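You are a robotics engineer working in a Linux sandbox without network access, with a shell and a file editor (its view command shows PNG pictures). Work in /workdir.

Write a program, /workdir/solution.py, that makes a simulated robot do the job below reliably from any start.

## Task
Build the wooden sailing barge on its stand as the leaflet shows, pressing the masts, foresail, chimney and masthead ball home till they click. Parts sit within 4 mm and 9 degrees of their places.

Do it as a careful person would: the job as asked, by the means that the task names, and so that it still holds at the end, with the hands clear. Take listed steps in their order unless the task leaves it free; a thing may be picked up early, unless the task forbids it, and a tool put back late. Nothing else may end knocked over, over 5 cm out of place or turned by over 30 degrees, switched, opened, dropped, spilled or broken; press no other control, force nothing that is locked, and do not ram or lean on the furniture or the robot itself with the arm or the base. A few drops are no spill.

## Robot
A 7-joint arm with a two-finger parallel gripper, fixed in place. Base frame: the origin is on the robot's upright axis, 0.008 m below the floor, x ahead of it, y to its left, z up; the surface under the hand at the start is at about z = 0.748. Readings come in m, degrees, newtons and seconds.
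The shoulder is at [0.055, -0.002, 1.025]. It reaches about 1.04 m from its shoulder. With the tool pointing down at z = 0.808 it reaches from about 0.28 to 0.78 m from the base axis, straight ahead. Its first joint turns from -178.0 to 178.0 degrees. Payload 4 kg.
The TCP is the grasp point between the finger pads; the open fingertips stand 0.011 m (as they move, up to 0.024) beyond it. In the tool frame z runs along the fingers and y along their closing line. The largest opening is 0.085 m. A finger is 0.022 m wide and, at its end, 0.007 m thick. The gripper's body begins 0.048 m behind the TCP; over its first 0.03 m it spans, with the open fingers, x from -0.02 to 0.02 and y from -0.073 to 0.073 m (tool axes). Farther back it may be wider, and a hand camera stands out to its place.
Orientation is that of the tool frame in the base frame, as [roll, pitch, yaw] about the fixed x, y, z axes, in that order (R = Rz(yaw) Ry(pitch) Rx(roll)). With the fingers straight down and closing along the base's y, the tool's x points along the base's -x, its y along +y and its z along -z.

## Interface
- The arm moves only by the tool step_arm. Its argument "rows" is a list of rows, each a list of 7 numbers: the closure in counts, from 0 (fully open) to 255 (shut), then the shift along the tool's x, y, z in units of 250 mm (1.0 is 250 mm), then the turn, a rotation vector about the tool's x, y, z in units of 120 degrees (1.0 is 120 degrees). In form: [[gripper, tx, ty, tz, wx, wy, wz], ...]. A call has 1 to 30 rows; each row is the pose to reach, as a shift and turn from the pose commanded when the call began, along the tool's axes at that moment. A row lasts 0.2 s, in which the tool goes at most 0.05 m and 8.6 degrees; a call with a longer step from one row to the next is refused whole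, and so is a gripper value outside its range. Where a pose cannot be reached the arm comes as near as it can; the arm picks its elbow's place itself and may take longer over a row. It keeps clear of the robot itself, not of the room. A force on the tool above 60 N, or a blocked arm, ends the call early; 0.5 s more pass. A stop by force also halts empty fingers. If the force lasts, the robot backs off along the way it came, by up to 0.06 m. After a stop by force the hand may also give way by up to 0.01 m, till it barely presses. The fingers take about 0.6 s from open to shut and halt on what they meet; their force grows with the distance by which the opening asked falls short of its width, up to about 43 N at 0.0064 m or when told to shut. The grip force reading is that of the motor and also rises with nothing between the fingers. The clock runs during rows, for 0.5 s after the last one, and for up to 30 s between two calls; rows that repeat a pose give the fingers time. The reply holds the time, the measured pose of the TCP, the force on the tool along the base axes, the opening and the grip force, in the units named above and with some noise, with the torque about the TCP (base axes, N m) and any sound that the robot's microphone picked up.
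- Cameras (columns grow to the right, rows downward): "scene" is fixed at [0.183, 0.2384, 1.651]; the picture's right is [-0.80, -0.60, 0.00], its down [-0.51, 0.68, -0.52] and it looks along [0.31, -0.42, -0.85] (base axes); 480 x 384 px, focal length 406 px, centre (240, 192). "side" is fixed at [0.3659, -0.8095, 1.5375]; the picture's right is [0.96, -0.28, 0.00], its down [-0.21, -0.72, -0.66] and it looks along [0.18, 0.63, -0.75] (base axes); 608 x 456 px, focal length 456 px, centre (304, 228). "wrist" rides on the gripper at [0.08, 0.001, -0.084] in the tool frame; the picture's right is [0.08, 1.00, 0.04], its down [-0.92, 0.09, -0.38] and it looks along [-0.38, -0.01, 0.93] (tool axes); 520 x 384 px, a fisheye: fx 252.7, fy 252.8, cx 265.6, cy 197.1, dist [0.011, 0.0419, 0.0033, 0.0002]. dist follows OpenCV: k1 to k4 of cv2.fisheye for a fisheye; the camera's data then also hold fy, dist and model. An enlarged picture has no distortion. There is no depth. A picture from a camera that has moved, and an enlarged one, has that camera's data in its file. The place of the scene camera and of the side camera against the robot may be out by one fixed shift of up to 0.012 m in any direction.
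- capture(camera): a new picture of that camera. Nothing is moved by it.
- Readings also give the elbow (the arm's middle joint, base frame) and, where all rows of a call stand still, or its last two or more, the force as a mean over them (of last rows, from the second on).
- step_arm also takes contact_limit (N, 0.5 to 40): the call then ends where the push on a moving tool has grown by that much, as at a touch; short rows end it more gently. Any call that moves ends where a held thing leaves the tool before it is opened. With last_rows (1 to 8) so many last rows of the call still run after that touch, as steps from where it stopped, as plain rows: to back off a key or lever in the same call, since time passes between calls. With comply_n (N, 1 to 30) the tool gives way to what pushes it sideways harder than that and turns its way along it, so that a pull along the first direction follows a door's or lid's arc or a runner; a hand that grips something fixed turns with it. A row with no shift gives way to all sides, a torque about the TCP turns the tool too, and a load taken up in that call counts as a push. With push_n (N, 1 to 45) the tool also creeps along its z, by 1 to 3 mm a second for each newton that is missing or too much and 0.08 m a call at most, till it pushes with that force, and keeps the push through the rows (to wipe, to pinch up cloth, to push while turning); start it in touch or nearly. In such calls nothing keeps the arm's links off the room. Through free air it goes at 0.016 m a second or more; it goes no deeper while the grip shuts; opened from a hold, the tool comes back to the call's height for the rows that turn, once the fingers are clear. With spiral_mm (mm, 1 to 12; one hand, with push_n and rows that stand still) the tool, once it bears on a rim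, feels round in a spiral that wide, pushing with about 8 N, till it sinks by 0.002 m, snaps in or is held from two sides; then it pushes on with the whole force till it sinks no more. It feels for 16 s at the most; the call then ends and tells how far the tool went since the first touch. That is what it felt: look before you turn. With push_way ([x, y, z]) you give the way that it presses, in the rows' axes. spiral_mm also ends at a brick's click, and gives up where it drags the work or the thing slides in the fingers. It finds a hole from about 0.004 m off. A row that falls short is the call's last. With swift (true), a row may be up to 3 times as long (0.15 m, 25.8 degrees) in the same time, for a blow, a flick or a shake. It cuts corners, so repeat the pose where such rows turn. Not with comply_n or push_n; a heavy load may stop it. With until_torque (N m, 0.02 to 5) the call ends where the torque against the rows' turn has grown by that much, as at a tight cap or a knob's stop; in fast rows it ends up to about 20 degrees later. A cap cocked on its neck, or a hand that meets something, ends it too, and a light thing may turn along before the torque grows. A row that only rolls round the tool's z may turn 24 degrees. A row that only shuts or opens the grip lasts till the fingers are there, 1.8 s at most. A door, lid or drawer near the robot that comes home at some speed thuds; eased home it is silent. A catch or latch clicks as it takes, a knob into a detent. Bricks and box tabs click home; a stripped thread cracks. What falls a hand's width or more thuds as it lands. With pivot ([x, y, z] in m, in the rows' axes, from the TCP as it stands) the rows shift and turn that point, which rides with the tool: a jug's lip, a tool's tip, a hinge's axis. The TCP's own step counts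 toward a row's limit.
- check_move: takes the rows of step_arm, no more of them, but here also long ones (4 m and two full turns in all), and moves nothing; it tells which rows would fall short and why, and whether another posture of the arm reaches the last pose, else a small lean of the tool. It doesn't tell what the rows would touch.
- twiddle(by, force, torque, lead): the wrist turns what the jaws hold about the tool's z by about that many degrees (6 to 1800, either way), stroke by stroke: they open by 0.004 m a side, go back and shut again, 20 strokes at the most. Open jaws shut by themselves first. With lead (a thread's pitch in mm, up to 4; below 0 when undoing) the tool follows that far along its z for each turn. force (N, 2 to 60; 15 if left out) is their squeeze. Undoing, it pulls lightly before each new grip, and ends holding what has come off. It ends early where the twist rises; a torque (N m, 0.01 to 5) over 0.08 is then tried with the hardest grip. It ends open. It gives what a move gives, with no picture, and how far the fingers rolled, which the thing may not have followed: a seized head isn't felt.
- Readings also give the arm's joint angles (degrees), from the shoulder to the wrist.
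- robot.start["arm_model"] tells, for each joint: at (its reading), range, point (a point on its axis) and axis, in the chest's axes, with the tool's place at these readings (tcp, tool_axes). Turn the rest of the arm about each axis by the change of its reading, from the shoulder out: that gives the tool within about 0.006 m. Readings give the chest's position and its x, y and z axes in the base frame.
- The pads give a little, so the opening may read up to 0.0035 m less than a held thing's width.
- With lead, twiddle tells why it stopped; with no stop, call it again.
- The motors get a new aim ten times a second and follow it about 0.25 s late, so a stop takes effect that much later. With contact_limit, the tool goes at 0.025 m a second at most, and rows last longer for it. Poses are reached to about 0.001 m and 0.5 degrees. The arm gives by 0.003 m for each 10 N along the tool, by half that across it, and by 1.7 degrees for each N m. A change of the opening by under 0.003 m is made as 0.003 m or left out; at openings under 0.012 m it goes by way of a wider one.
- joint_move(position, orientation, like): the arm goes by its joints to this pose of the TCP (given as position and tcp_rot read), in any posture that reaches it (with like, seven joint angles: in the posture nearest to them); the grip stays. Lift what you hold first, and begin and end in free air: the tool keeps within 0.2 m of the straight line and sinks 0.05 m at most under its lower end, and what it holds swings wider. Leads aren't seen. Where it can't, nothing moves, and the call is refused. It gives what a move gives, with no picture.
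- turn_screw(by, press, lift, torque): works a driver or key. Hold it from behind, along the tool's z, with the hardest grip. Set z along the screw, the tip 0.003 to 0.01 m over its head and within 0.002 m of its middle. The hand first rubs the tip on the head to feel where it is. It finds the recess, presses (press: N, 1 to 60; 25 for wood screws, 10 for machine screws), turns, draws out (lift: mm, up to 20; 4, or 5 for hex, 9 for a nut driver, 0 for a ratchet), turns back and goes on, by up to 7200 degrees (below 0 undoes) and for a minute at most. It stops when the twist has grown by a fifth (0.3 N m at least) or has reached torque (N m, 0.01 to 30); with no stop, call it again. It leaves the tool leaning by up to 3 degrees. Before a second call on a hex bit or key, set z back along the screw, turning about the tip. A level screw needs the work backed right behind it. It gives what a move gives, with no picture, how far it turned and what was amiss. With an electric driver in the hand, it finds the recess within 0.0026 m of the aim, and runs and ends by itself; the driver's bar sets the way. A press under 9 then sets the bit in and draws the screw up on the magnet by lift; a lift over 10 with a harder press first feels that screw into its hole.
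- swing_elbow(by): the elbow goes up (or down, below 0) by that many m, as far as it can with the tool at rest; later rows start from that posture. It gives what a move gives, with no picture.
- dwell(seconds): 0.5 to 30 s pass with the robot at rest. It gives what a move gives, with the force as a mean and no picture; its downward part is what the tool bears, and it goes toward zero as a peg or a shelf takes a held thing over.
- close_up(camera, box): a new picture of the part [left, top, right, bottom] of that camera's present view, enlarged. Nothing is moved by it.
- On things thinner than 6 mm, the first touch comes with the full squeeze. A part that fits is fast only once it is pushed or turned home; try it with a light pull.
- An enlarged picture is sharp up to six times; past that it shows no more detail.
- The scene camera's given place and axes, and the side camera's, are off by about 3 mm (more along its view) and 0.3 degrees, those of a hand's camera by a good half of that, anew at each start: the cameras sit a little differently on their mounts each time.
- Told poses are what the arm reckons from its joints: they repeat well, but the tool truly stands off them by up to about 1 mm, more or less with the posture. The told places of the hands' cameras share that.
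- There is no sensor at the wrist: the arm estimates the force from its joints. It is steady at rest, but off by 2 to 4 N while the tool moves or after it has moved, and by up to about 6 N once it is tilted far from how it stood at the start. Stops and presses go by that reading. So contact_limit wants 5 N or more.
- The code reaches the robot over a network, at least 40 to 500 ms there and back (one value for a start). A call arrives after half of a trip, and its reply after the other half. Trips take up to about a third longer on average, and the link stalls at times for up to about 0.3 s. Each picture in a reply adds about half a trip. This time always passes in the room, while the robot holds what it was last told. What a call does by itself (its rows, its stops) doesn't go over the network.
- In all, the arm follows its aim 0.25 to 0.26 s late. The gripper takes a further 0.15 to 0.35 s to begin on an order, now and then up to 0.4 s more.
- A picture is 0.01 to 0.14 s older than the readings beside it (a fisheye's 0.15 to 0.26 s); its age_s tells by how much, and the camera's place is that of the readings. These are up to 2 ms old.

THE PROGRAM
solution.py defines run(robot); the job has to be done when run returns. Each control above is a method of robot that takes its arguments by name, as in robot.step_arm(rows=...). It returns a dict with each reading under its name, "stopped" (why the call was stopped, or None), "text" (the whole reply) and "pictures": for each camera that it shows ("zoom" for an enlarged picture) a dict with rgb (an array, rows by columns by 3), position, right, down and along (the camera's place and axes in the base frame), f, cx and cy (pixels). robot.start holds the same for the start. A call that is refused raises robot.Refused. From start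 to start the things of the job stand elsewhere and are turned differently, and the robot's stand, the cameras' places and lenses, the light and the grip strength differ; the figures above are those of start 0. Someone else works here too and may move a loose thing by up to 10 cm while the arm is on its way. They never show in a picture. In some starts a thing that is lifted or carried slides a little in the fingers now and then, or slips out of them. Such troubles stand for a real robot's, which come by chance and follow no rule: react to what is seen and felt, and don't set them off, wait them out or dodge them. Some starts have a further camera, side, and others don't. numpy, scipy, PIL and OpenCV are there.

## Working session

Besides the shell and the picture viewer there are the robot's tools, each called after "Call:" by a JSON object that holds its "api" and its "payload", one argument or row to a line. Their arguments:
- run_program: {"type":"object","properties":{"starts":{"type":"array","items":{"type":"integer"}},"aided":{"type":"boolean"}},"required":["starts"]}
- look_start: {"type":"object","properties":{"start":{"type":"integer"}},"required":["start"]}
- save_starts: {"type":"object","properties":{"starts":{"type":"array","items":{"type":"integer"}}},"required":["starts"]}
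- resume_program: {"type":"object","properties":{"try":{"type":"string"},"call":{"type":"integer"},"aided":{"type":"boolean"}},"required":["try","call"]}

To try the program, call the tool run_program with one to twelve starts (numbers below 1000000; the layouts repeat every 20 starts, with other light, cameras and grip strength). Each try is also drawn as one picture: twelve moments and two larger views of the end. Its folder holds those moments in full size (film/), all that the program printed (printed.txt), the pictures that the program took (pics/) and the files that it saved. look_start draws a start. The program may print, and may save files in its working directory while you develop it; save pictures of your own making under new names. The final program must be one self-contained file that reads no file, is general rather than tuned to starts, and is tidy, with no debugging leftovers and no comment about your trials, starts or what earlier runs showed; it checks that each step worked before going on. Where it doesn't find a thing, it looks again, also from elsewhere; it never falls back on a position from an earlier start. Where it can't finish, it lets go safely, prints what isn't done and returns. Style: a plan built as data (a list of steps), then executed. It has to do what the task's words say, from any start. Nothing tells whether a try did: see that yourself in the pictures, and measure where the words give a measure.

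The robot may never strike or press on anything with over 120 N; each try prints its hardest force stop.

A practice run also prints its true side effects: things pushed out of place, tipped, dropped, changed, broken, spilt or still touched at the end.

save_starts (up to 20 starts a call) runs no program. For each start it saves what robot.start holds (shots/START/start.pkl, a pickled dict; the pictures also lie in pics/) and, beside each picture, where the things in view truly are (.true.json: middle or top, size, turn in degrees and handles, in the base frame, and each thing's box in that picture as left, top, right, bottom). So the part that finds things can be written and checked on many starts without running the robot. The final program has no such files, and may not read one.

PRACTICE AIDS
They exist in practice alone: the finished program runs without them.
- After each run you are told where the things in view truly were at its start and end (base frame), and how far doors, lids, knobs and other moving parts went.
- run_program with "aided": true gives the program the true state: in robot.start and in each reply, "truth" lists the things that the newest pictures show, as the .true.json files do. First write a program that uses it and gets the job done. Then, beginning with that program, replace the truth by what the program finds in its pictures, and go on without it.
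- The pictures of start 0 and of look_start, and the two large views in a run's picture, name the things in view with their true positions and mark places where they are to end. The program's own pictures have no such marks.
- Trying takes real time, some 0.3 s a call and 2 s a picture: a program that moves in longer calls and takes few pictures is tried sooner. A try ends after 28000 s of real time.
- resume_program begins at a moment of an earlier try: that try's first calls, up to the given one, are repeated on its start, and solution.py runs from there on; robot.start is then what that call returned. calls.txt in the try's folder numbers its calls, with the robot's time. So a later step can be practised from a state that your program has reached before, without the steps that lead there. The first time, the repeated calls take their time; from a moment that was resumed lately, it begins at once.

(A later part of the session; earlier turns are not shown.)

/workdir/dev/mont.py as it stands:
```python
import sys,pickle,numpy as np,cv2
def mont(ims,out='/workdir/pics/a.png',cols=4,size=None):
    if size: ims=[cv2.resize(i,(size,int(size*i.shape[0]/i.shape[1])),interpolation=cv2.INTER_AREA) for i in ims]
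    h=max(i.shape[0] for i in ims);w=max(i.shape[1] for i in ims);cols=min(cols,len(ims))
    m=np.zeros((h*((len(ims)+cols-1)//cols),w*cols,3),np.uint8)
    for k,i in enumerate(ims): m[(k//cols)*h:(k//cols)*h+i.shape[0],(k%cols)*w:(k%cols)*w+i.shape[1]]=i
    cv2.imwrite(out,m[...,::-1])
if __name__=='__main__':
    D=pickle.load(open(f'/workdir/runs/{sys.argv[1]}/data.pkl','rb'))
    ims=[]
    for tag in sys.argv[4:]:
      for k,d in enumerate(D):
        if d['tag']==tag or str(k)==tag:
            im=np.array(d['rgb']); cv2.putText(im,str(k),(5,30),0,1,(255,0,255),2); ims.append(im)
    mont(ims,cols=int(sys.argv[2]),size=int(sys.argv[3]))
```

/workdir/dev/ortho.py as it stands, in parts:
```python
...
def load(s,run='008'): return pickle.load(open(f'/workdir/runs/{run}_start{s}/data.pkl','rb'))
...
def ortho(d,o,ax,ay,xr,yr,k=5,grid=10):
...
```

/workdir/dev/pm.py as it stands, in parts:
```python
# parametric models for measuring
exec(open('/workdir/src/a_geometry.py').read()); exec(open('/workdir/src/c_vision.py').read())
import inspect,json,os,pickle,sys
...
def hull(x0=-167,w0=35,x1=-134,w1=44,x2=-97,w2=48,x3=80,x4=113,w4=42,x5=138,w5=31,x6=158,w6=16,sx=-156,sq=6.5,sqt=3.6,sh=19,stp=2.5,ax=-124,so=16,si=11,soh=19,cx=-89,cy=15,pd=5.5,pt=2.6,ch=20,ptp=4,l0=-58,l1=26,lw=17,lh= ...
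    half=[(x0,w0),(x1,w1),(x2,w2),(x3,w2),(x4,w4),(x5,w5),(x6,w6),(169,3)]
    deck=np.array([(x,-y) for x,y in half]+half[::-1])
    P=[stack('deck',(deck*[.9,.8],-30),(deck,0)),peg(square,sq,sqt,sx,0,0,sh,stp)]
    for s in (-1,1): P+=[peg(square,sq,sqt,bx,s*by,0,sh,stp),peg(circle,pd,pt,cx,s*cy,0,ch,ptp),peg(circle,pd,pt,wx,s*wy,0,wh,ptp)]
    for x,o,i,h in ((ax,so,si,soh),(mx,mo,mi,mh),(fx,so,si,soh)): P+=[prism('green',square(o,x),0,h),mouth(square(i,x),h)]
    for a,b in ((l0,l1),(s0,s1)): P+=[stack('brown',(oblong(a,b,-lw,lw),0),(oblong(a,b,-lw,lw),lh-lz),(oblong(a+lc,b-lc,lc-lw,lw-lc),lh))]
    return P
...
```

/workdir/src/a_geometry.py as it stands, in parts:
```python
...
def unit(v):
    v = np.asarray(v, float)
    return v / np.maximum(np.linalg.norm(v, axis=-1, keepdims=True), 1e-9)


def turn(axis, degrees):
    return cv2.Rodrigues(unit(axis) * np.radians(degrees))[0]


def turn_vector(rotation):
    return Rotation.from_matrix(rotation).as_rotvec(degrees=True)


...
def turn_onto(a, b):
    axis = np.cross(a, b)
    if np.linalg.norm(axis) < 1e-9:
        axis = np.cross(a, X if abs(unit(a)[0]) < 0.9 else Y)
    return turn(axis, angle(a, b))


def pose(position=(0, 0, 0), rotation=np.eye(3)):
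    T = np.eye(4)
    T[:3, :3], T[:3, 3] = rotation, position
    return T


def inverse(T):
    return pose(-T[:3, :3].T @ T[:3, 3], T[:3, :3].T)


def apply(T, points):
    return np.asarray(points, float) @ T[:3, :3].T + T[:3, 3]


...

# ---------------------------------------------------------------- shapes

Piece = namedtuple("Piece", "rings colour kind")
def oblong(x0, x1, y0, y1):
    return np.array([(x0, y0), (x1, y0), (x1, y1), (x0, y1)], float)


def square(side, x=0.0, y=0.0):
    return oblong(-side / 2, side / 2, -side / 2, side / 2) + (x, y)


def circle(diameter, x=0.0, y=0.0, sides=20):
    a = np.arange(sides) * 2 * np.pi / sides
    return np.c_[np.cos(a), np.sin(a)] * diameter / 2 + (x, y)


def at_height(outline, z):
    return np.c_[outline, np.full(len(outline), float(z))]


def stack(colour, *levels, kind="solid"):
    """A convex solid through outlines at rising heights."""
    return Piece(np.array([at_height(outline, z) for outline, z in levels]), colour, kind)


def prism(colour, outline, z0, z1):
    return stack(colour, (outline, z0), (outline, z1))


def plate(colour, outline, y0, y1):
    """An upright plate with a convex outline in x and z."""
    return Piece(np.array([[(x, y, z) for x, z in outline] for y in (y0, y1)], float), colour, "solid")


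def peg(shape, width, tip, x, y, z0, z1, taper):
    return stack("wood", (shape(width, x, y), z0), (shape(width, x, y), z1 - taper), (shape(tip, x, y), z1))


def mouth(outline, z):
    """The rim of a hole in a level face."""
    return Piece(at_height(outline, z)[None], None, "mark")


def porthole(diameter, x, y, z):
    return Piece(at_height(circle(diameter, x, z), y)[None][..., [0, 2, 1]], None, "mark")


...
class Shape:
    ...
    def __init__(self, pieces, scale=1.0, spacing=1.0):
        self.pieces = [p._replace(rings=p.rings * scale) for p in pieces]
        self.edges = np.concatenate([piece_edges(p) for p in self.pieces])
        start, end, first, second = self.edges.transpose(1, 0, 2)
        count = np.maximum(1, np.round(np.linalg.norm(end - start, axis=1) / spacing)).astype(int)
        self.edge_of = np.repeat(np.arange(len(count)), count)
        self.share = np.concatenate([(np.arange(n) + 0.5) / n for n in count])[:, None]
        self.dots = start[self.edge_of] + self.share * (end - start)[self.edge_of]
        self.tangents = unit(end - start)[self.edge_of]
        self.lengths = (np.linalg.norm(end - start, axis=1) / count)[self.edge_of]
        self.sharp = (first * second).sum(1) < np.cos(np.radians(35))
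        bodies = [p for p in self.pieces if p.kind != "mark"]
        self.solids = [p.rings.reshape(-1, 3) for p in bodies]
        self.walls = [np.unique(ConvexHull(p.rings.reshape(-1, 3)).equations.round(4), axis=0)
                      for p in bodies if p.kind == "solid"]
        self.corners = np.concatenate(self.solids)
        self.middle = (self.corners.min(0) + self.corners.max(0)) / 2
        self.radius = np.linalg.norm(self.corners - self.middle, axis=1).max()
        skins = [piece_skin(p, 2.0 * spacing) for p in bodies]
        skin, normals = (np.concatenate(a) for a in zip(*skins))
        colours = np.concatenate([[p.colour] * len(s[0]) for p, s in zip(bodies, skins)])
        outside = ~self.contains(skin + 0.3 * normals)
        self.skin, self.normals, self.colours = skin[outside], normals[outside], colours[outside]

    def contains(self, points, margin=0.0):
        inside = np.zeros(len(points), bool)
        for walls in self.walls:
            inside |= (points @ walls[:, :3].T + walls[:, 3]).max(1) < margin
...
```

View /workdir/pics/a.png

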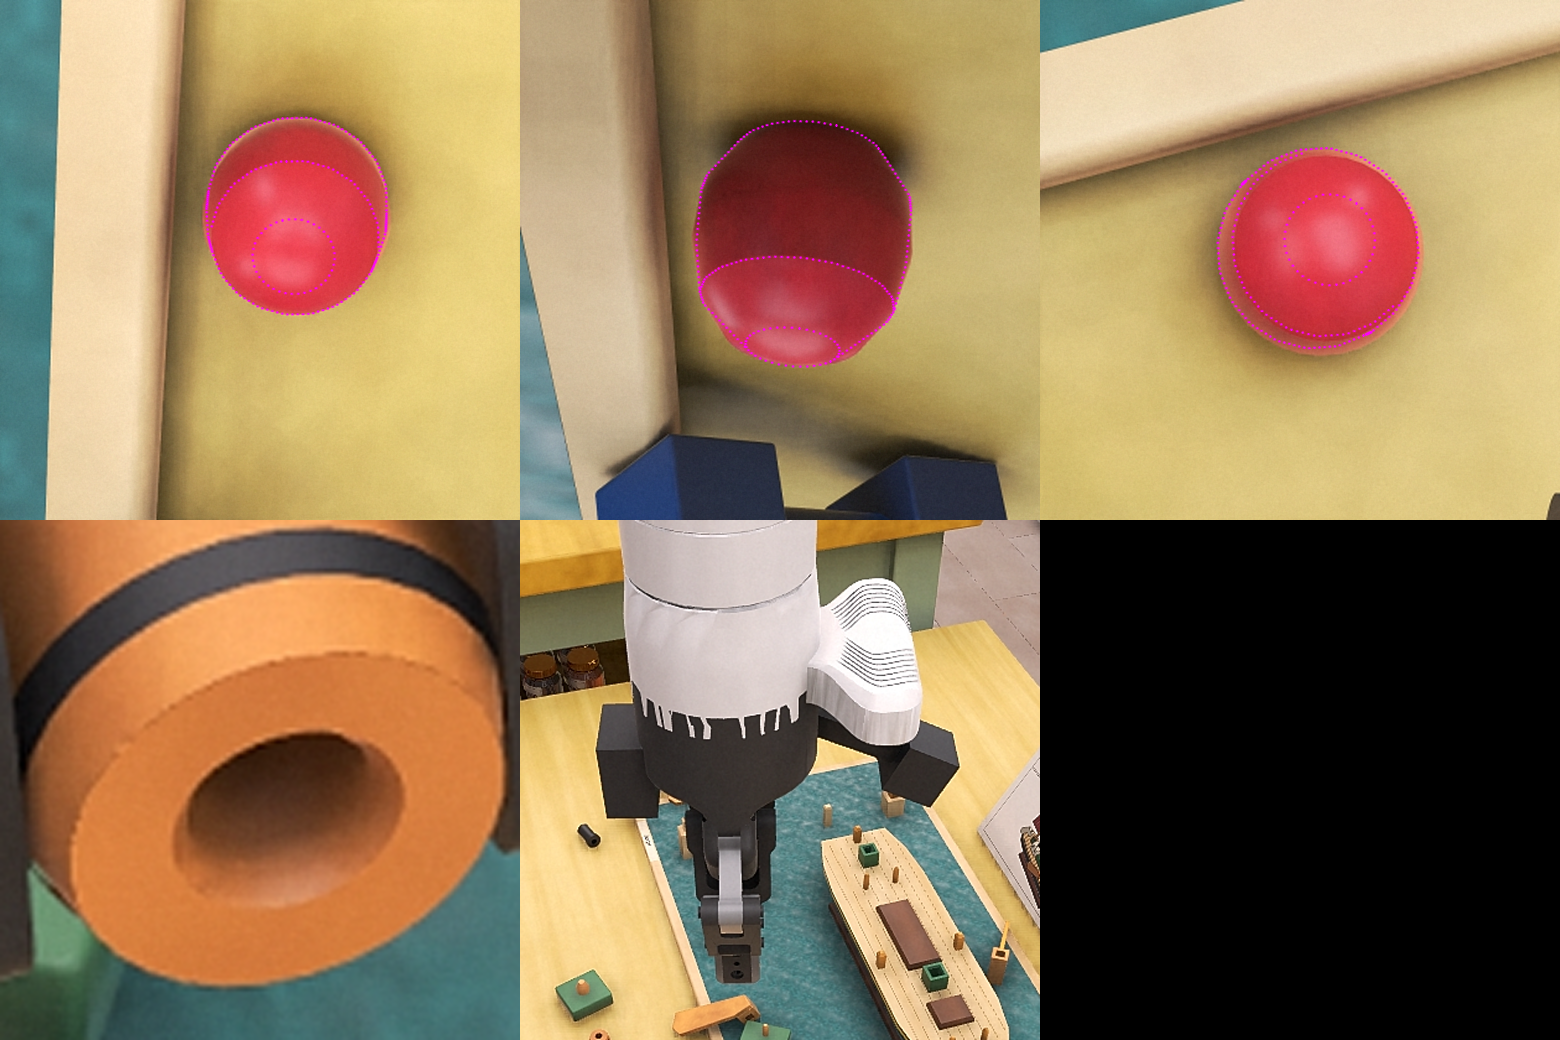

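```bash
cd /workdir && cat > src/b_kit.py <<'E'
# ---------------------------------------------------------------- the kit and the plan
# The hull's frame has its origin on the deck, x towards the bow and y to port. A seated part has the
# same axes, with its origin at the foot of its hole or post. The kit's true size is measured on the hull.

WATER, TABLE = -49.6, -58.3
BOARD = (-342.5, 326.0, -199.8, 123.6)
ROUND = 24

Grip = namedtuple("Grip", "axis box")
Design = namedtuple("Design", "pieces turns lead grips")
Step = namedtuple("Step", "part host place clicks")


def hull_pieces():
    side = [(-166, 34.5), (-132.45, 44.1), (-94.2, 47.95), (78.25, 47.95), (111.75, 42.2), (137.6, 30.65),
            (157, 16.1), (169, 3)]
    deck = np.array([(x, -y) for x, y in side] + side[::-1])
    pieces = [stack("wood", (deck * (0.9, 0.8), -30), (deck, 0))]
    for x, y in ((-155.4, 0), (11.16, 38.3), (11.16, -38.3)):
        pieces.append(peg(square, 6.78, 3.27, x, y, 0, 19.2, 2.83))
    for (x, height), y in itertools.product(((-88.36, 19.24), (118.38, 17.3)), (-15.3, 15.3)):
        pieces.append(peg(circle, 5.63, 2.47, x, y, 0, height, 3.7))
    for x, outer, inner in ((-122.83, 16, 10.85), (45.63, 17.9, 12.77), (143.28, 16, 10.85)):
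        pieces += [prism("green", square(outer, x), 0, 17.3), mouth(square(inner, x), 17.3)]
    for x0, x1 in ((-58.15, 24.96), (67.21, 96.75)):
        foot, top = oblong(x0, x1, -16.66, 16.66), oblong(x0 + 1.9, x1 - 1.9, -14.75, 14.75)
        pieces.append(stack("wood", (foot, 0), (foot, 3.65), (top, 6.9)))
    return pieces


def board_pieces():
    pieces = [prism("wood", oblong(*BOARD), TABLE, WATER)]
    for x, y, side, height in ((303, 76.7, 21.7, 23), (303, -9.5, 19.7, 23), (-243, 76.7, 19.7, 23), (-243, 0, 7.7, 30)):
        pieces.append(prism("wood", square(side, x, y), WATER, WATER + height))
    for x, y in ((-261.2, -95), (-242.5, -157.7), (293.5, -157.7)):
        pieces += [prism("wood", square(15.6, x, y), WATER, WATER + 34),
                   peg(square, 6.75, 3.3, x, y, WATER + 34, WATER + 51, 2.8)]
    return pieces


def leeboard(side):
    blade = [(8.53, 14.58), (-8.94, 14.58), (-63.02, -2.51), (-66.65, -13.62), (-57.52, -26.41), (8.53, 1.91)]
    inner, joint, outer = side * np.array([-8.55, 10.45, 16.15])
    return Design([prism("wood", oblong(-8.53, 8.53, *sorted((inner, joint))), 0, 14.87), mouth(square(7.56), 14.87),
                   mouth(square(9.2), 0), plate("wood", blade, joint, outer)], 1, 19.2,
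                  [Grip(Y, (-8.5, 8.5, inner, outer, 0, 14.8)), Grip(X, (-8.53, 8.53, inner, joint, 0, 14.8)),
                   Grip(turn(Y, -20.4) @ Z, (-40, -8, joint, outer, -2.9, 18.0))])


def mast_grips(side, z0, z1, axes=(X, Y)):
    return [Grip(axis, (-side / 2, side / 2, -side / 2, side / 2, z0, z1)) for axis in axes]


# turns: in how many turns about z a part looks alike. lead: how far it slides to its seat.
# A grip closes along its axis on two faces of its box, which is turned with a slanting axis.
KIT = {
    "port leeboard": leeboard(1),
    "starboard leeboard": leeboard(-1),
    "rudder": Design(
        [prism("white", oblong(-11.86, 8.56, -8.56, 8.56), 0, 14.9), mouth(square(7.5), 14.9), mouth(square(9.2), 0),
         plate("white", [(-12, -28.47), (-12, 14.54), (-19.08, 14.54), (-41.93, -13.89), (-41.93, -28.47)], -3.73, 3.73)],
        1, 19.2, [Grip(Y, (-11.8, 8.5, -8.56, 8.56, 0, 14.9)), Grip(X, (-41.93, -12, -3.7, 3.7, -28.4, -13.9)),
                  Grip(Z, (-11.8, 8.5, -8.5, 8.5, 0, 14.9))]),
    "windlass": Design(
        [prism("blue", oblong(-8.52, 8.52, *span), 0, 18.82) for span in ((8.75, 21.9), (-21.9, -8.75))]
        + [plate("blue", circle(13.37, 0, 10.85), -8.75, 8.75)]
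        + [mouth(circle(width, 0, y), z) for y in (-15.3, 15.3) for width, z in ((8.6, 0), (7.07, 18.82))],
        2, 17.3, [Grip(Y, (-8.5, 8.5, -21.9, 21.9, 0, 18.8)), Grip(X, (-8.52, 8.52, 8.8, 21.9, 0, 18.8))]),
    "short hatch cover": Design(
        [prism("green", oblong(-18.9, 18.9, -20.78, 20.78), 0, 15.05), mouth(oblong(-15.5, 15.5, -17.4, 17.4), 0),
         peg(circle, 12.26, 5.57, 0, 0, 15.05, 27.87, 7.25)],
        2, 6.9, [Grip(axis, (-18.9, 18.9, -20.78, 20.78, 0, 15)) for axis in (X, Y)]),
    "long hatch cover": Design(
        [prism("green", oblong(-45.62, 45.62, -20.76, 20.76), 0, 15), mouth(oblong(-42.2, 42.2, -17.4, 17.4), 0)]
        + [peg(circle, 5.67, 2.5, 22.6 * k, 0, 15, 28.7, 3.45) for k in (-1.5, -0.5, 0.5, 1.5)],
        2, 6.9, [Grip(Y, (x - 15, x + 15, -20.76, 20.76, 0, 15)) for x in (0, 25)]),
    "deck cabin": Design(
        [prism("white", oblong(-19.07, 19.07, -24.84, 24.84), 0, 20.42), peg(circle, 5.64, 2.54, 0, 0, 20.42, 31.24, 3.64)]
        + [mouth(circle(width, 0, y), z) for y in (-15.33, 15.33) for width, z in ((8.5, 0), (6.94, 20.42))]
        + [porthole(8.2, x, y, 10.8) for x in (-9.58, 9.58) for y in (-24.84, 24.84)],
        2, 19.2, [Grip(axis, (-19.07, 19.07, -24.84, 24.84, 0, 20.4)) for axis in (X, Y)]),
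    "barrel": Design(
        [turned("wood", (15.82, 0), (18.8, 5.8), (19.15, 11.55), (18.8, 17.3), (15.82, 23.1)),
         mouth(circle(8.4), 0), mouth(circle(6.82), 23.1)],
        ROUND, 13.7, [Grip(Y, (-2, 2, -9.55, 9.55, 5, 18))]),
    "lifebuoy": Design(
        [Piece(np.array([at_height(circle(24.44 + 10.6 * np.cos(a), sides=24), 5.3 + 5.3 * np.sin(a))
                         for a in np.linspace(0, 2 * np.pi, 17)]), "striped", "ring")],
        ROUND, 12.8, [Grip(Y, (-2, 2, -17.5, 17.5, 2, 8.6))]),
    "chimney": Design(
        [prism("black", circle(13.47), 0, 22.16), prism("black", circle(16.35), 22.16, 26.04),
         mouth(circle(8.1), 0), mouth(circle(6.54), 26.04)],
        ROUND, 10.8, [Grip(Y, (-2, 2, -8.17, 8.17, 14, 26))]),
    "foresail": Design(
        [prism("wood", square(7.67), 0, 44),
         plate("white", [(-3.8, 33.45), (-3.8, 43.3), (-81.35, 121.6), (-74.5, 35.3)], -1.82, 1.82)],
        1, 17.3, mast_grips(7.67, 24, 44, [Y])),
    "main mast": Design(
        [prism("wood", square(9.6), 0, 124.6), prism("wood", square(15.24), 124.6, 127.5),
         prism("wood", square(7.72), 127.5, 160.9), peg(circle, 5.75, 2.6, 0, 0, 160.9, 172, 3.66),
         plate("rust", [(-4.8, 44.9), (-4.8, 121), (-84.3, 128.6), (-107.2, 42.9)], -1.84, 1.84)],
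        1, 17.3, mast_grips(7.72, 130, 160) + mast_grips(9.6, 85, 115, [Y])),
    "small mast": Design(
        [prism("wood", square(7.71), 0, 100),
         plate("rust", [(-3.85, 37.9), (-3.85, 87.3), (-44.1, 102.6), (-57.5, 35.9)], -1.84, 1.84)],
        1, 17.3, mast_grips(7.71, 72, 100, [Y]) + mast_grips(7.71, 80, 100, [X])),
    "topsail": Design(
        [prism("wood", square(15.13), 0, 33), mouth(square(8.52), 33), mouth(square(10.1), 0),
         plate("ochre", [(-7.56, 33), (-81.8, 6.44), (-7.56, 1.08)], -1.82, 1.82)],
        1, 44.5, mast_grips(15.13, 8, 33, [Y]) + [Grip(Z, (-7.5, 7.5, -7.5, 7.5, 0, 33))]),
    "masthead ball": Design(
        [turned("red", (13.3, 0), (17.9, 4.1), (18.5, 8.5), (16.55, 13.7), (8, 18)), mouth(circle(8), 0)],
        ROUND, 11.1, [Grip(Y, (-2, 2, -9.0, 9.0, 3, 13))]),
}

PLAN = [
    Step("port leeboard", "hull", (11.16, 38.3, 0), False),
    Step("starboard leeboard", "hull", (11.16, -38.3, 0), False),
    Step("rudder", "hull", (-155.4, 0, 0), False),
    Step("windlass", "hull", (118.38, 0, 0), False),
    Step("short hatch cover", "hull", (81.98, 0, 0), False),
    Step("long hatch cover", "hull", (-16.6, 0, 0), False),
    Step("deck cabin", "hull", (-88.36, 0, 0), False),
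    Step("barrel", "long hatch cover", (-33.9, 0, 15), False),
    Step("barrel", "long hatch cover", (-11.3, 0, 15), False),
    Step("barrel", "long hatch cover", (11.3, 0, 15), False),
    Step("barrel", "long hatch cover", (33.9, 0, 15), False),
    Step("lifebuoy", "short hatch cover", (0, 0, 15.05), False),
    Step("chimney", "deck cabin", (0, 0, 20.42), True),
    Step("foresail", "hull", (143.28, 0, 0), True),
    Step("main mast", "hull", (45.63, 0, 0), True),
    Step("small mast", "hull", (-122.83, 0, 0), True),
    Step("topsail", "main mast", (0, 0, 127.5), False),
    Step("masthead ball", "main mast", (0, 0, 160.9), True),
]

E
python3 - <<'E'
s=open('/workdir/src/a_geometry.py').read()
s=s.replace('''def plate(colour''','''def turned(colour, *profile):
    """A solid of revolution through pairs of diameter and height."""
    return stack(colour, *[(circle(diameter), z) for diameter, z in profile])


def plate(colour''')
open('/workdir/src/a_geometry.py','w').write(s)
E
cat > dev/leaf.py <<'E'
exec(open('/workdir/dev/pm.py').read())
from ortho import ortho
def hullpose(s):
    tr={}
    for c in ('scene','side'):
        for t in json.load(open(f'/workdir/shots/{s}/pics/000_{c}.true.json'))['things']: tr[t['name']]=t
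    a,b=np.array(tr['main mast']['centre'])*1000,np.array(tr['small mast']['centre'])*1000
    k=tr['main mast']['size'][2]/.172
    x=unit((a-b)*[1,1,0]); R=np.c_[x,np.cross(Z,x),Z]
    return pose(a-R@np.array([249.8,76.7,34.6])*k,R),k
if __name__=='__main__':
  ims=[]
  for s in range(20):
    T,k=hullpose(s); st=pickle.load(open(f'/workdir/shots/{s}/start.pkl','rb'))
    print(s,T[:3,3].round(),round(k,3),'main r %.0f fore r %.0f small r %.0f'%tuple(np.linalg.norm(apply(T,np.array(p)*k)[:2]) for p in ((303,77,0),(303,-9,0),(-243,77,0))))
    ims.append(ortho(st['pictures']['scene'],apply(T,[0,0,-58*k]),T[:3,0],T[:3,1],(-560,560),(-480,480),.34,100))
  mont(ims,cols=5)
E
python3 dev/leaf.py
```

```text
0 [ 674. -193.  807.] 1.0 main r 903 fore r 834 small r 749
1 [ 734. -104.  803.] 1.023 main r 901 fore r 823 small r 835
2 [635.   3. 796.] 0.988 main r 777 fore r 701 small r 745
3 [721. -11. 803.] 0.994 main r 860 fore r 782 small r 828
4 [670. -68. 800.] 1.012 main r 829 fore r 752 small r 775
5 [718. -88. 798.] 0.988 main r 908 fore r 836 small r 783
6 [ 677. -147.  802.] 1.012 main r 877 fore r 802 small r 766
7 [683.  29. 807.] 1.006 main r 796 fore r 714 small r 818
8 [ 738. -139.  792.] 1.035 main r 917 fore r 838 small r 842
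9 [718. -25. 803.] 1.052 main r 883 fore r 802 small r 821
10 [ 686. -153.  797.] 0.971 main r 867 fore r 793 small r 780
11 [752. -98. 806.] 1.0 main r 944 fore r 870 small r 819
12 [671.  33. 807.] 1.006 main r 817 fore r 738 small r 781
13 [723. 179. 795.] 0.994 main r 841 fore r 758 small r 883
14 [ 739. -116.  804.] 1.035 main r 904 fore r 824 small r 849
15 [655. -55. 803.] 0.994 main r 802 fore r 724 small r 766
16 [666. -30. 787.] 0.977 main r 829 fore r 756 small r 751
17 [ 699. -120.  806.] 0.971 main r 862 fore r 788 small r 796
18 [702.  -1. 811.] 1.047 main r 850 fore r 767 small r 818
19 [706. -27. 788.] 0.977 main r 870 fore r 797 small r 785
```

View /workdir/pics/a.png

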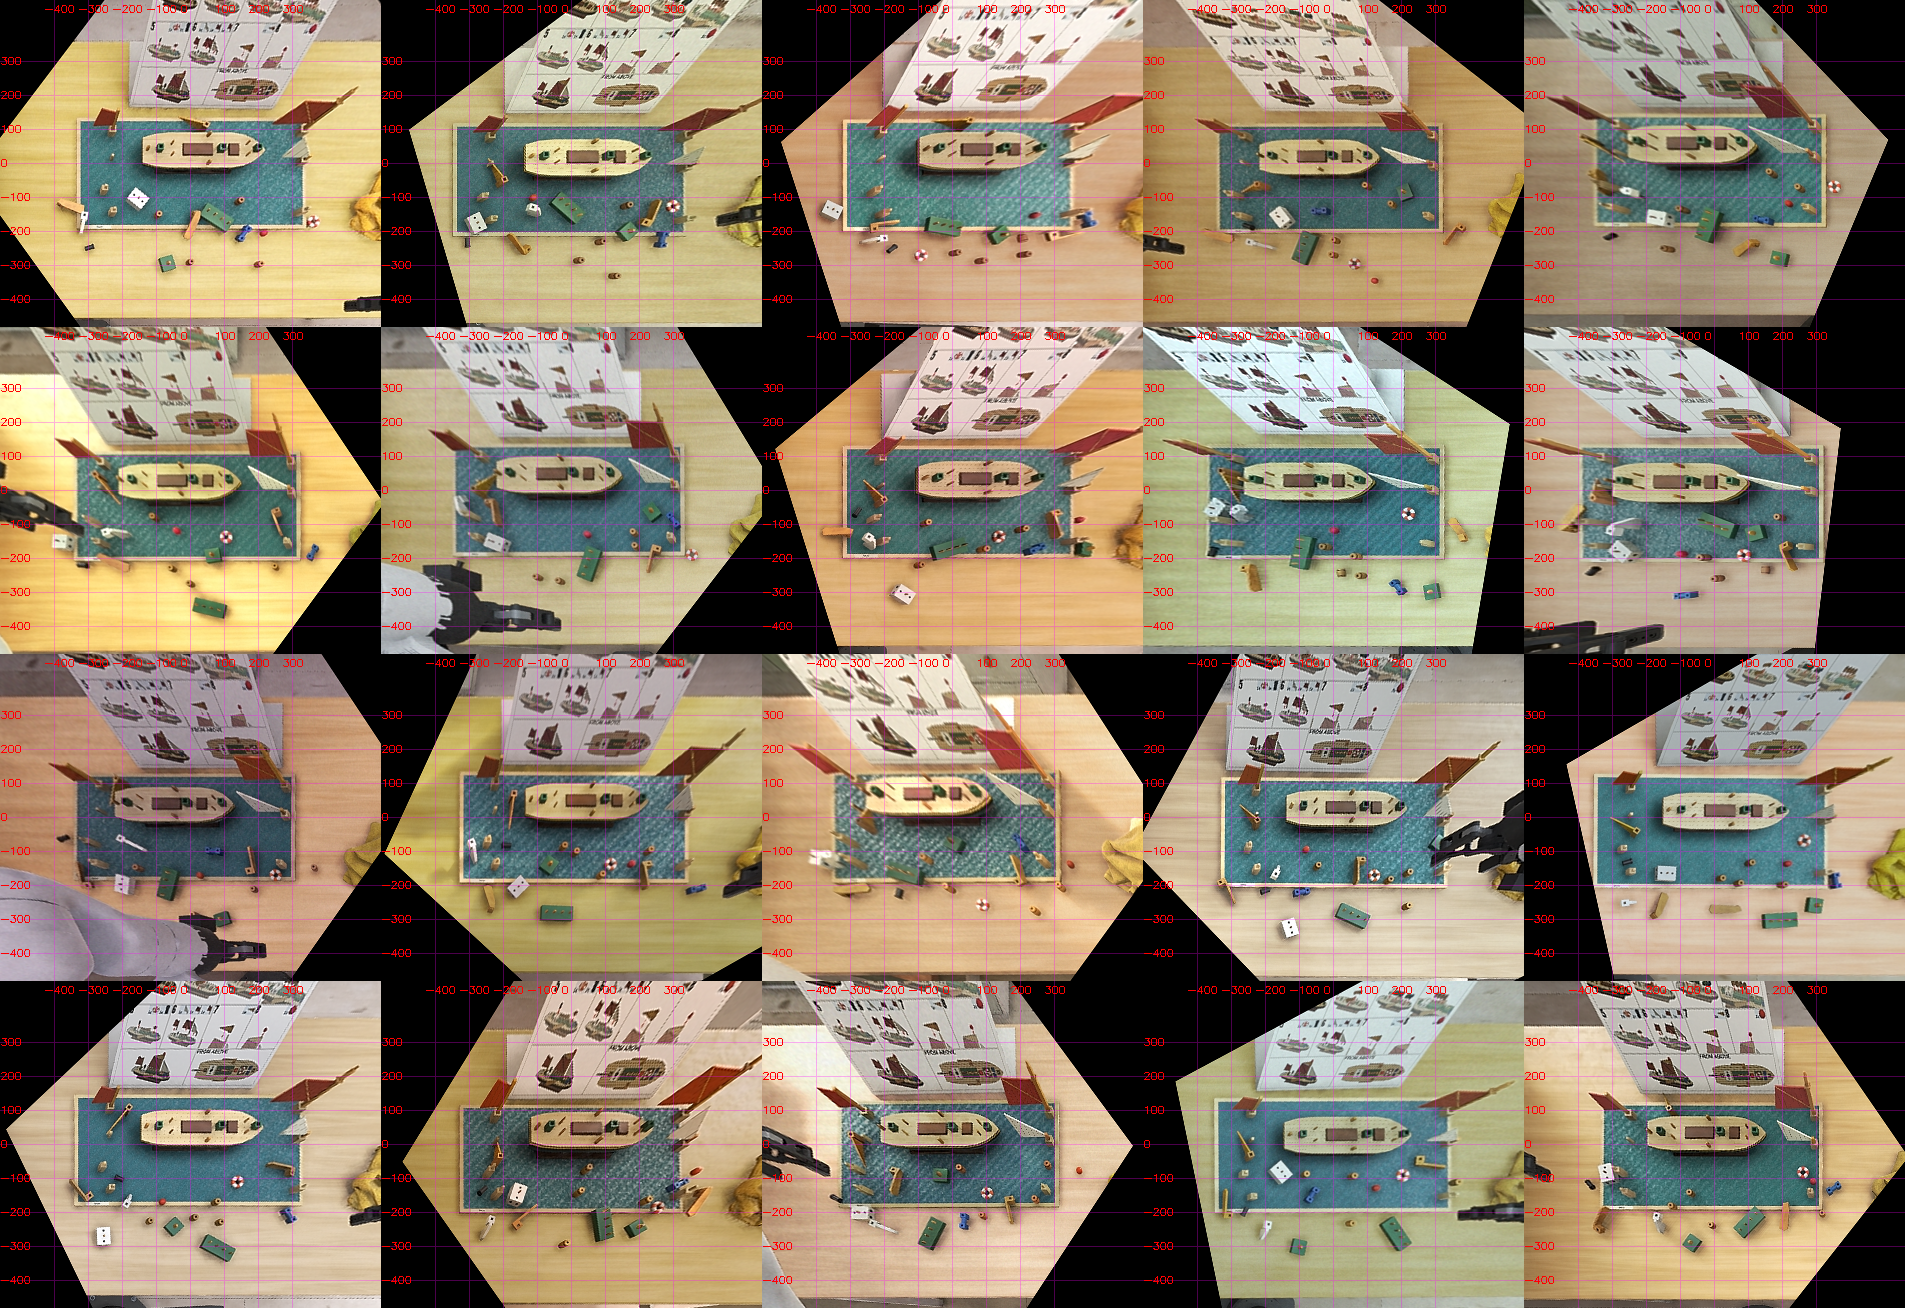

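```bash
cd /workdir && cat > src/d_arm.py <<'E'
# ---------------------------------------------------------------- the arm and the hand

UPPER_ARM, FOREARM, WRIST_TO_TCP = 420.8, 314.3, 309.5
FULL_OPENING = 85.2
DOWNWARD = turn(X, 180)


class Trouble(Exception):
    """A step did not work out as intended."""


def ramp(value, start, end):
    """Nothing up to start, rising to one at end, and infinite beyond."""
    share = (value - start) / (end - start)
    return np.where(share > 1, np.inf, np.maximum(share, 0) ** 2)


def fingertip(opening):
    """How far the fingertips stand beyond the TCP."""
    return np.sqrt(57.5 ** 2 - (opening / 2 - 5.7) ** 2) - 32.8


def finger_boxes(opening):
    half, tip = opening / 2, fingertip(opening)
    boxes = np.array([(-11, 11, half, half + 7.5, tip - 38, tip), (-8, 8, half, half + 14, tip - 45, tip - 4),
                      (-20, 20, min(half + 2, 8), half + 32, -60, tip - 38)]).reshape(-1, 3, 2)
    return np.concatenate([boxes, np.sort(boxes * [[1], [-1], [1]])])


def box_corners(boxes):
    return np.stack([boxes[:, range(3), ends] for ends in itertools.product((0, 1), repeat=3)], 1)


class Arm:
    """Moves the tool, and knows which poses suit the arm and how much room the hand takes."""

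    def __init__(self, robot):
        self.robot = robot
        self.sounds = []
        self.note(robot.start)
        self.aim, self.rests = self.tool, 1
        self.closure = 0.0
        self.shoulder = (np.array(robot.start["chest position"]) + robot.start["arm_model"]["point"][0] * (X + Y)) * 1000
        x, y, z = apply(inverse(self.tool), np.array(robot.start["pictures"]["wrist"]["position"]) * 1000)
        self.body = np.array([(-22, 22, -75, 75, -95, -46), (-41, 41, -48, 48, -145, -62), (-52, 52, -52, 52, -350, -138),
                              (35, 96, -50, 50, -176, -128), (-63, -35, -18, 18, -125, -75),
                              (35, x + 26, y - 21, y + 21, -128, z + 13)]).reshape(-1, 3, 2)

    def note(self, reply):
        self.tool = pose(np.array(reply["position"]) * 1000,
                         Rotation.from_euler("xyz", reply["tcp_rot"], degrees=True).as_matrix())
        self.opening = reply["opening"] * 1000
        self.force = np.array(reply["force"])
        self.joints = np.array(reply["joint angles"])
        self.sounds += [sound for sound in ("click", "thud") if sound in reply.get("text", "")]

    def boxes(self, opening):
        return np.concatenate([finger_boxes(opening), self.body])

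    def joints_for(self, tools):
        """The joint angles, with the elbow straight up, for one tool pose or an array of them."""
        def twist(a, b, axis):
            return np.arctan2((np.cross(a, b) * axis).sum(-1), (a * b).sum(-1))

        ahead = tools[..., :3, 2]
        x, y, z = np.moveaxis(tools[..., :3, 3] - WRIST_TO_TCP * ahead - self.shoulder, -1, 0)
        bearing, out = np.arctan2(y, x), np.hypot(x, y)
        bend = np.arccos(np.clip((out ** 2 + z ** 2 - UPPER_ARM ** 2 - FOREARM ** 2) / (2 * UPPER_ARM * FOREARM), -1, 1))
        stoop = np.arctan2(out, z) - np.arctan2(FOREARM * np.sin(bend), UPPER_ARM + FOREARM * np.cos(bend))
        outward = np.stack([np.cos(bearing), np.sin(bearing), 0 * x], -1)
        forearm = np.sin(stoop + bend)[..., None] * outward + np.cos(stoop + bend)[..., None] * Z
        hinge = unit(np.cross(forearm, ahead))
        return np.degrees(np.stack([bearing, stoop, 0 * x, bend, twist(np.cross(Z, outward), hinge, -forearm),
                                    twist(forearm, ahead, hinge), twist(hinge, -tools[..., :3, 1], -ahead)], -1))

    def strain(self, tools):
        """Zero for easy poses, growing towards the arm's limits, and infinite beyond them."""
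        _, stoop, _, bend, swivel, flex, roll = np.moveaxis(self.joints_for(tools), -1, 0)
        return (ramp(bend, 45, 17) + ramp(bend, 120, 136) + ramp(stoop + bend, 170, 190) + ramp(abs(swivel), 90, 135)
                + ramp(flex, 32, 14) + ramp(flex, 98, 113) + ramp(abs(roll), 125, 160))

    def polar(self, tool):
        """Bearing, radius and height of a pose, the tool's lean and its spin, all as seen from the shoulder."""
        x, y, _ = tool[:3, 3] - self.shoulder
        bearing = np.degrees(np.arctan2(y, x))
        rotation = turn(Z, -bearing) @ tool[:3, :3]
        lean = turn_onto(-Z, rotation[:, 2])
        front = lean.T @ rotation[:, 0]
        return np.r_[bearing, np.hypot(x, y), tool[2, 3], turn_vector(lean)[:2], np.degrees(np.arctan2(front[1], front[0]))]

    def from_polar(self, values):
        bearing, radius, height, roll, pitch, spin = np.atleast_2d(values).T
        swing = Rotation.from_rotvec(bearing[:, None] * Z, degrees=True)
        lean = Rotation.from_rotvec(np.c_[roll, pitch, 0 * roll], degrees=True)
        return pose(swing.apply(np.c_[radius, 0 * radius, height]) + self.shoulder * (X + Y),
                    (swing * lean * Rotation.from_rotvec(spin[:, None] * Z, degrees=True)).as_matrix() @ DOWNWARD)

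    def follow(self, poses, **options):
        """Takes the tool through the poses, one a row; tells whether it got to the last of them."""
        for first in range(0, len(poses), 30):
            steps = inverse(self.aim) @ np.array(poses[first:first + 30])
            reply = self.robot.step_arm(rows=[np.r_[self.closure, T[:3, 3] / 250, turn_vector(T[:3, :3]) / 120].tolist()
                                              for T in steps], **options)
            self.note(reply)
            self.aim = self.aim @ steps[-1]
            shift, swing = apart(self.aim, self.tool)
            if reply["stopped"] or shift > 6 or swing > 3:
                self.aim, self.rests = self.tool, 1
                return False
            self.rests += 1
            self.aim = between(self.aim, self.tool, max(1 / self.rests, 0.25 if shift < 1.3 else 1))
        return True

    def move(self, goal, stride=25.0, **options):
        shift, swing = apart(self.aim, goal)
        count = int(max(shift / stride, swing / 7.5)) + 1
        return self.follow([between(self.aim, goal, (k + 1) / count) for k in range(count)], **options)

    def jump(self, goal):
        """Goes by the joints, ending with the elbow up."""
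        self.note(self.robot.joint_move(position=(goal[:3, 3] / 1000).tolist(), like=self.joints_for(goal).tolist(),
                                        orientation=Rotation.from_matrix(goal[:3, :3]).as_euler("xyz", degrees=True).tolist()))
        self.aim, self.rests = self.tool, 1

    def set_fingers(self, opening):
        closure = float(np.clip((FULL_OPENING - opening) / FULL_OPENING * 255, 0, 255))
        if closure != self.closure:
            self.closure = closure
            self.follow([self.aim] * 2)


E
python3 - <<'E'
s=open('/workdir/src/a_geometry.py').read()
s=s.replace('''    T = np.eye(4)
    T[:3, :3], T[:3, 3] = rotation, position
    return T
''','''    T = np.zeros(np.shape(rotation)[:-2] + (4, 4))
    T[..., :3, :3], T[..., :3, 3], T[..., 3, 3] = rotation, position, 1
    return T
''')
s=s.replace('''# ---------------------------------------------------------------- shapes''','''def apart(A, B):
    """The distance and the angle between two poses."""
    return np.linalg.norm(A[:3, 3] - B[:3, 3]), np.linalg.norm(turn_vector(A[:3, :3].T @ B[:3, :3]))


def between(A, B, share):
    first, last = Rotation.from_matrix(A[:3, :3]), Rotation.from_matrix(B[:3, :3])
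    return pose(A[:3, 3] + share * (B[:3, 3] - A[:3, 3]), (first * (first.inv() * last) ** share).as_matrix())


# ---------------------------------------------------------------- shapes''')
s=s.replace('''        self.skin, self.normals, self.colours = skin[outside], normals[outside], colours[outside]
''','''        self.skin, self.normals, self.colours = skin[outside], normals[outside], colours[outside]
        cloud = np.concatenate([self.corners, self.dots[self.sharp[self.edge_of]], self.skin])
        self.cloud = cloud[np.unique(np.floor(cloud / 3.5), axis=0, return_index=True)[1]]
        self.boxes = np.array([np.c_[solid.min(0), solid.max(0)] for solid in self.solids])
''')
open('/workdir/src/a_geometry.py','w').write(s)
E
```

```text
(no output)
```

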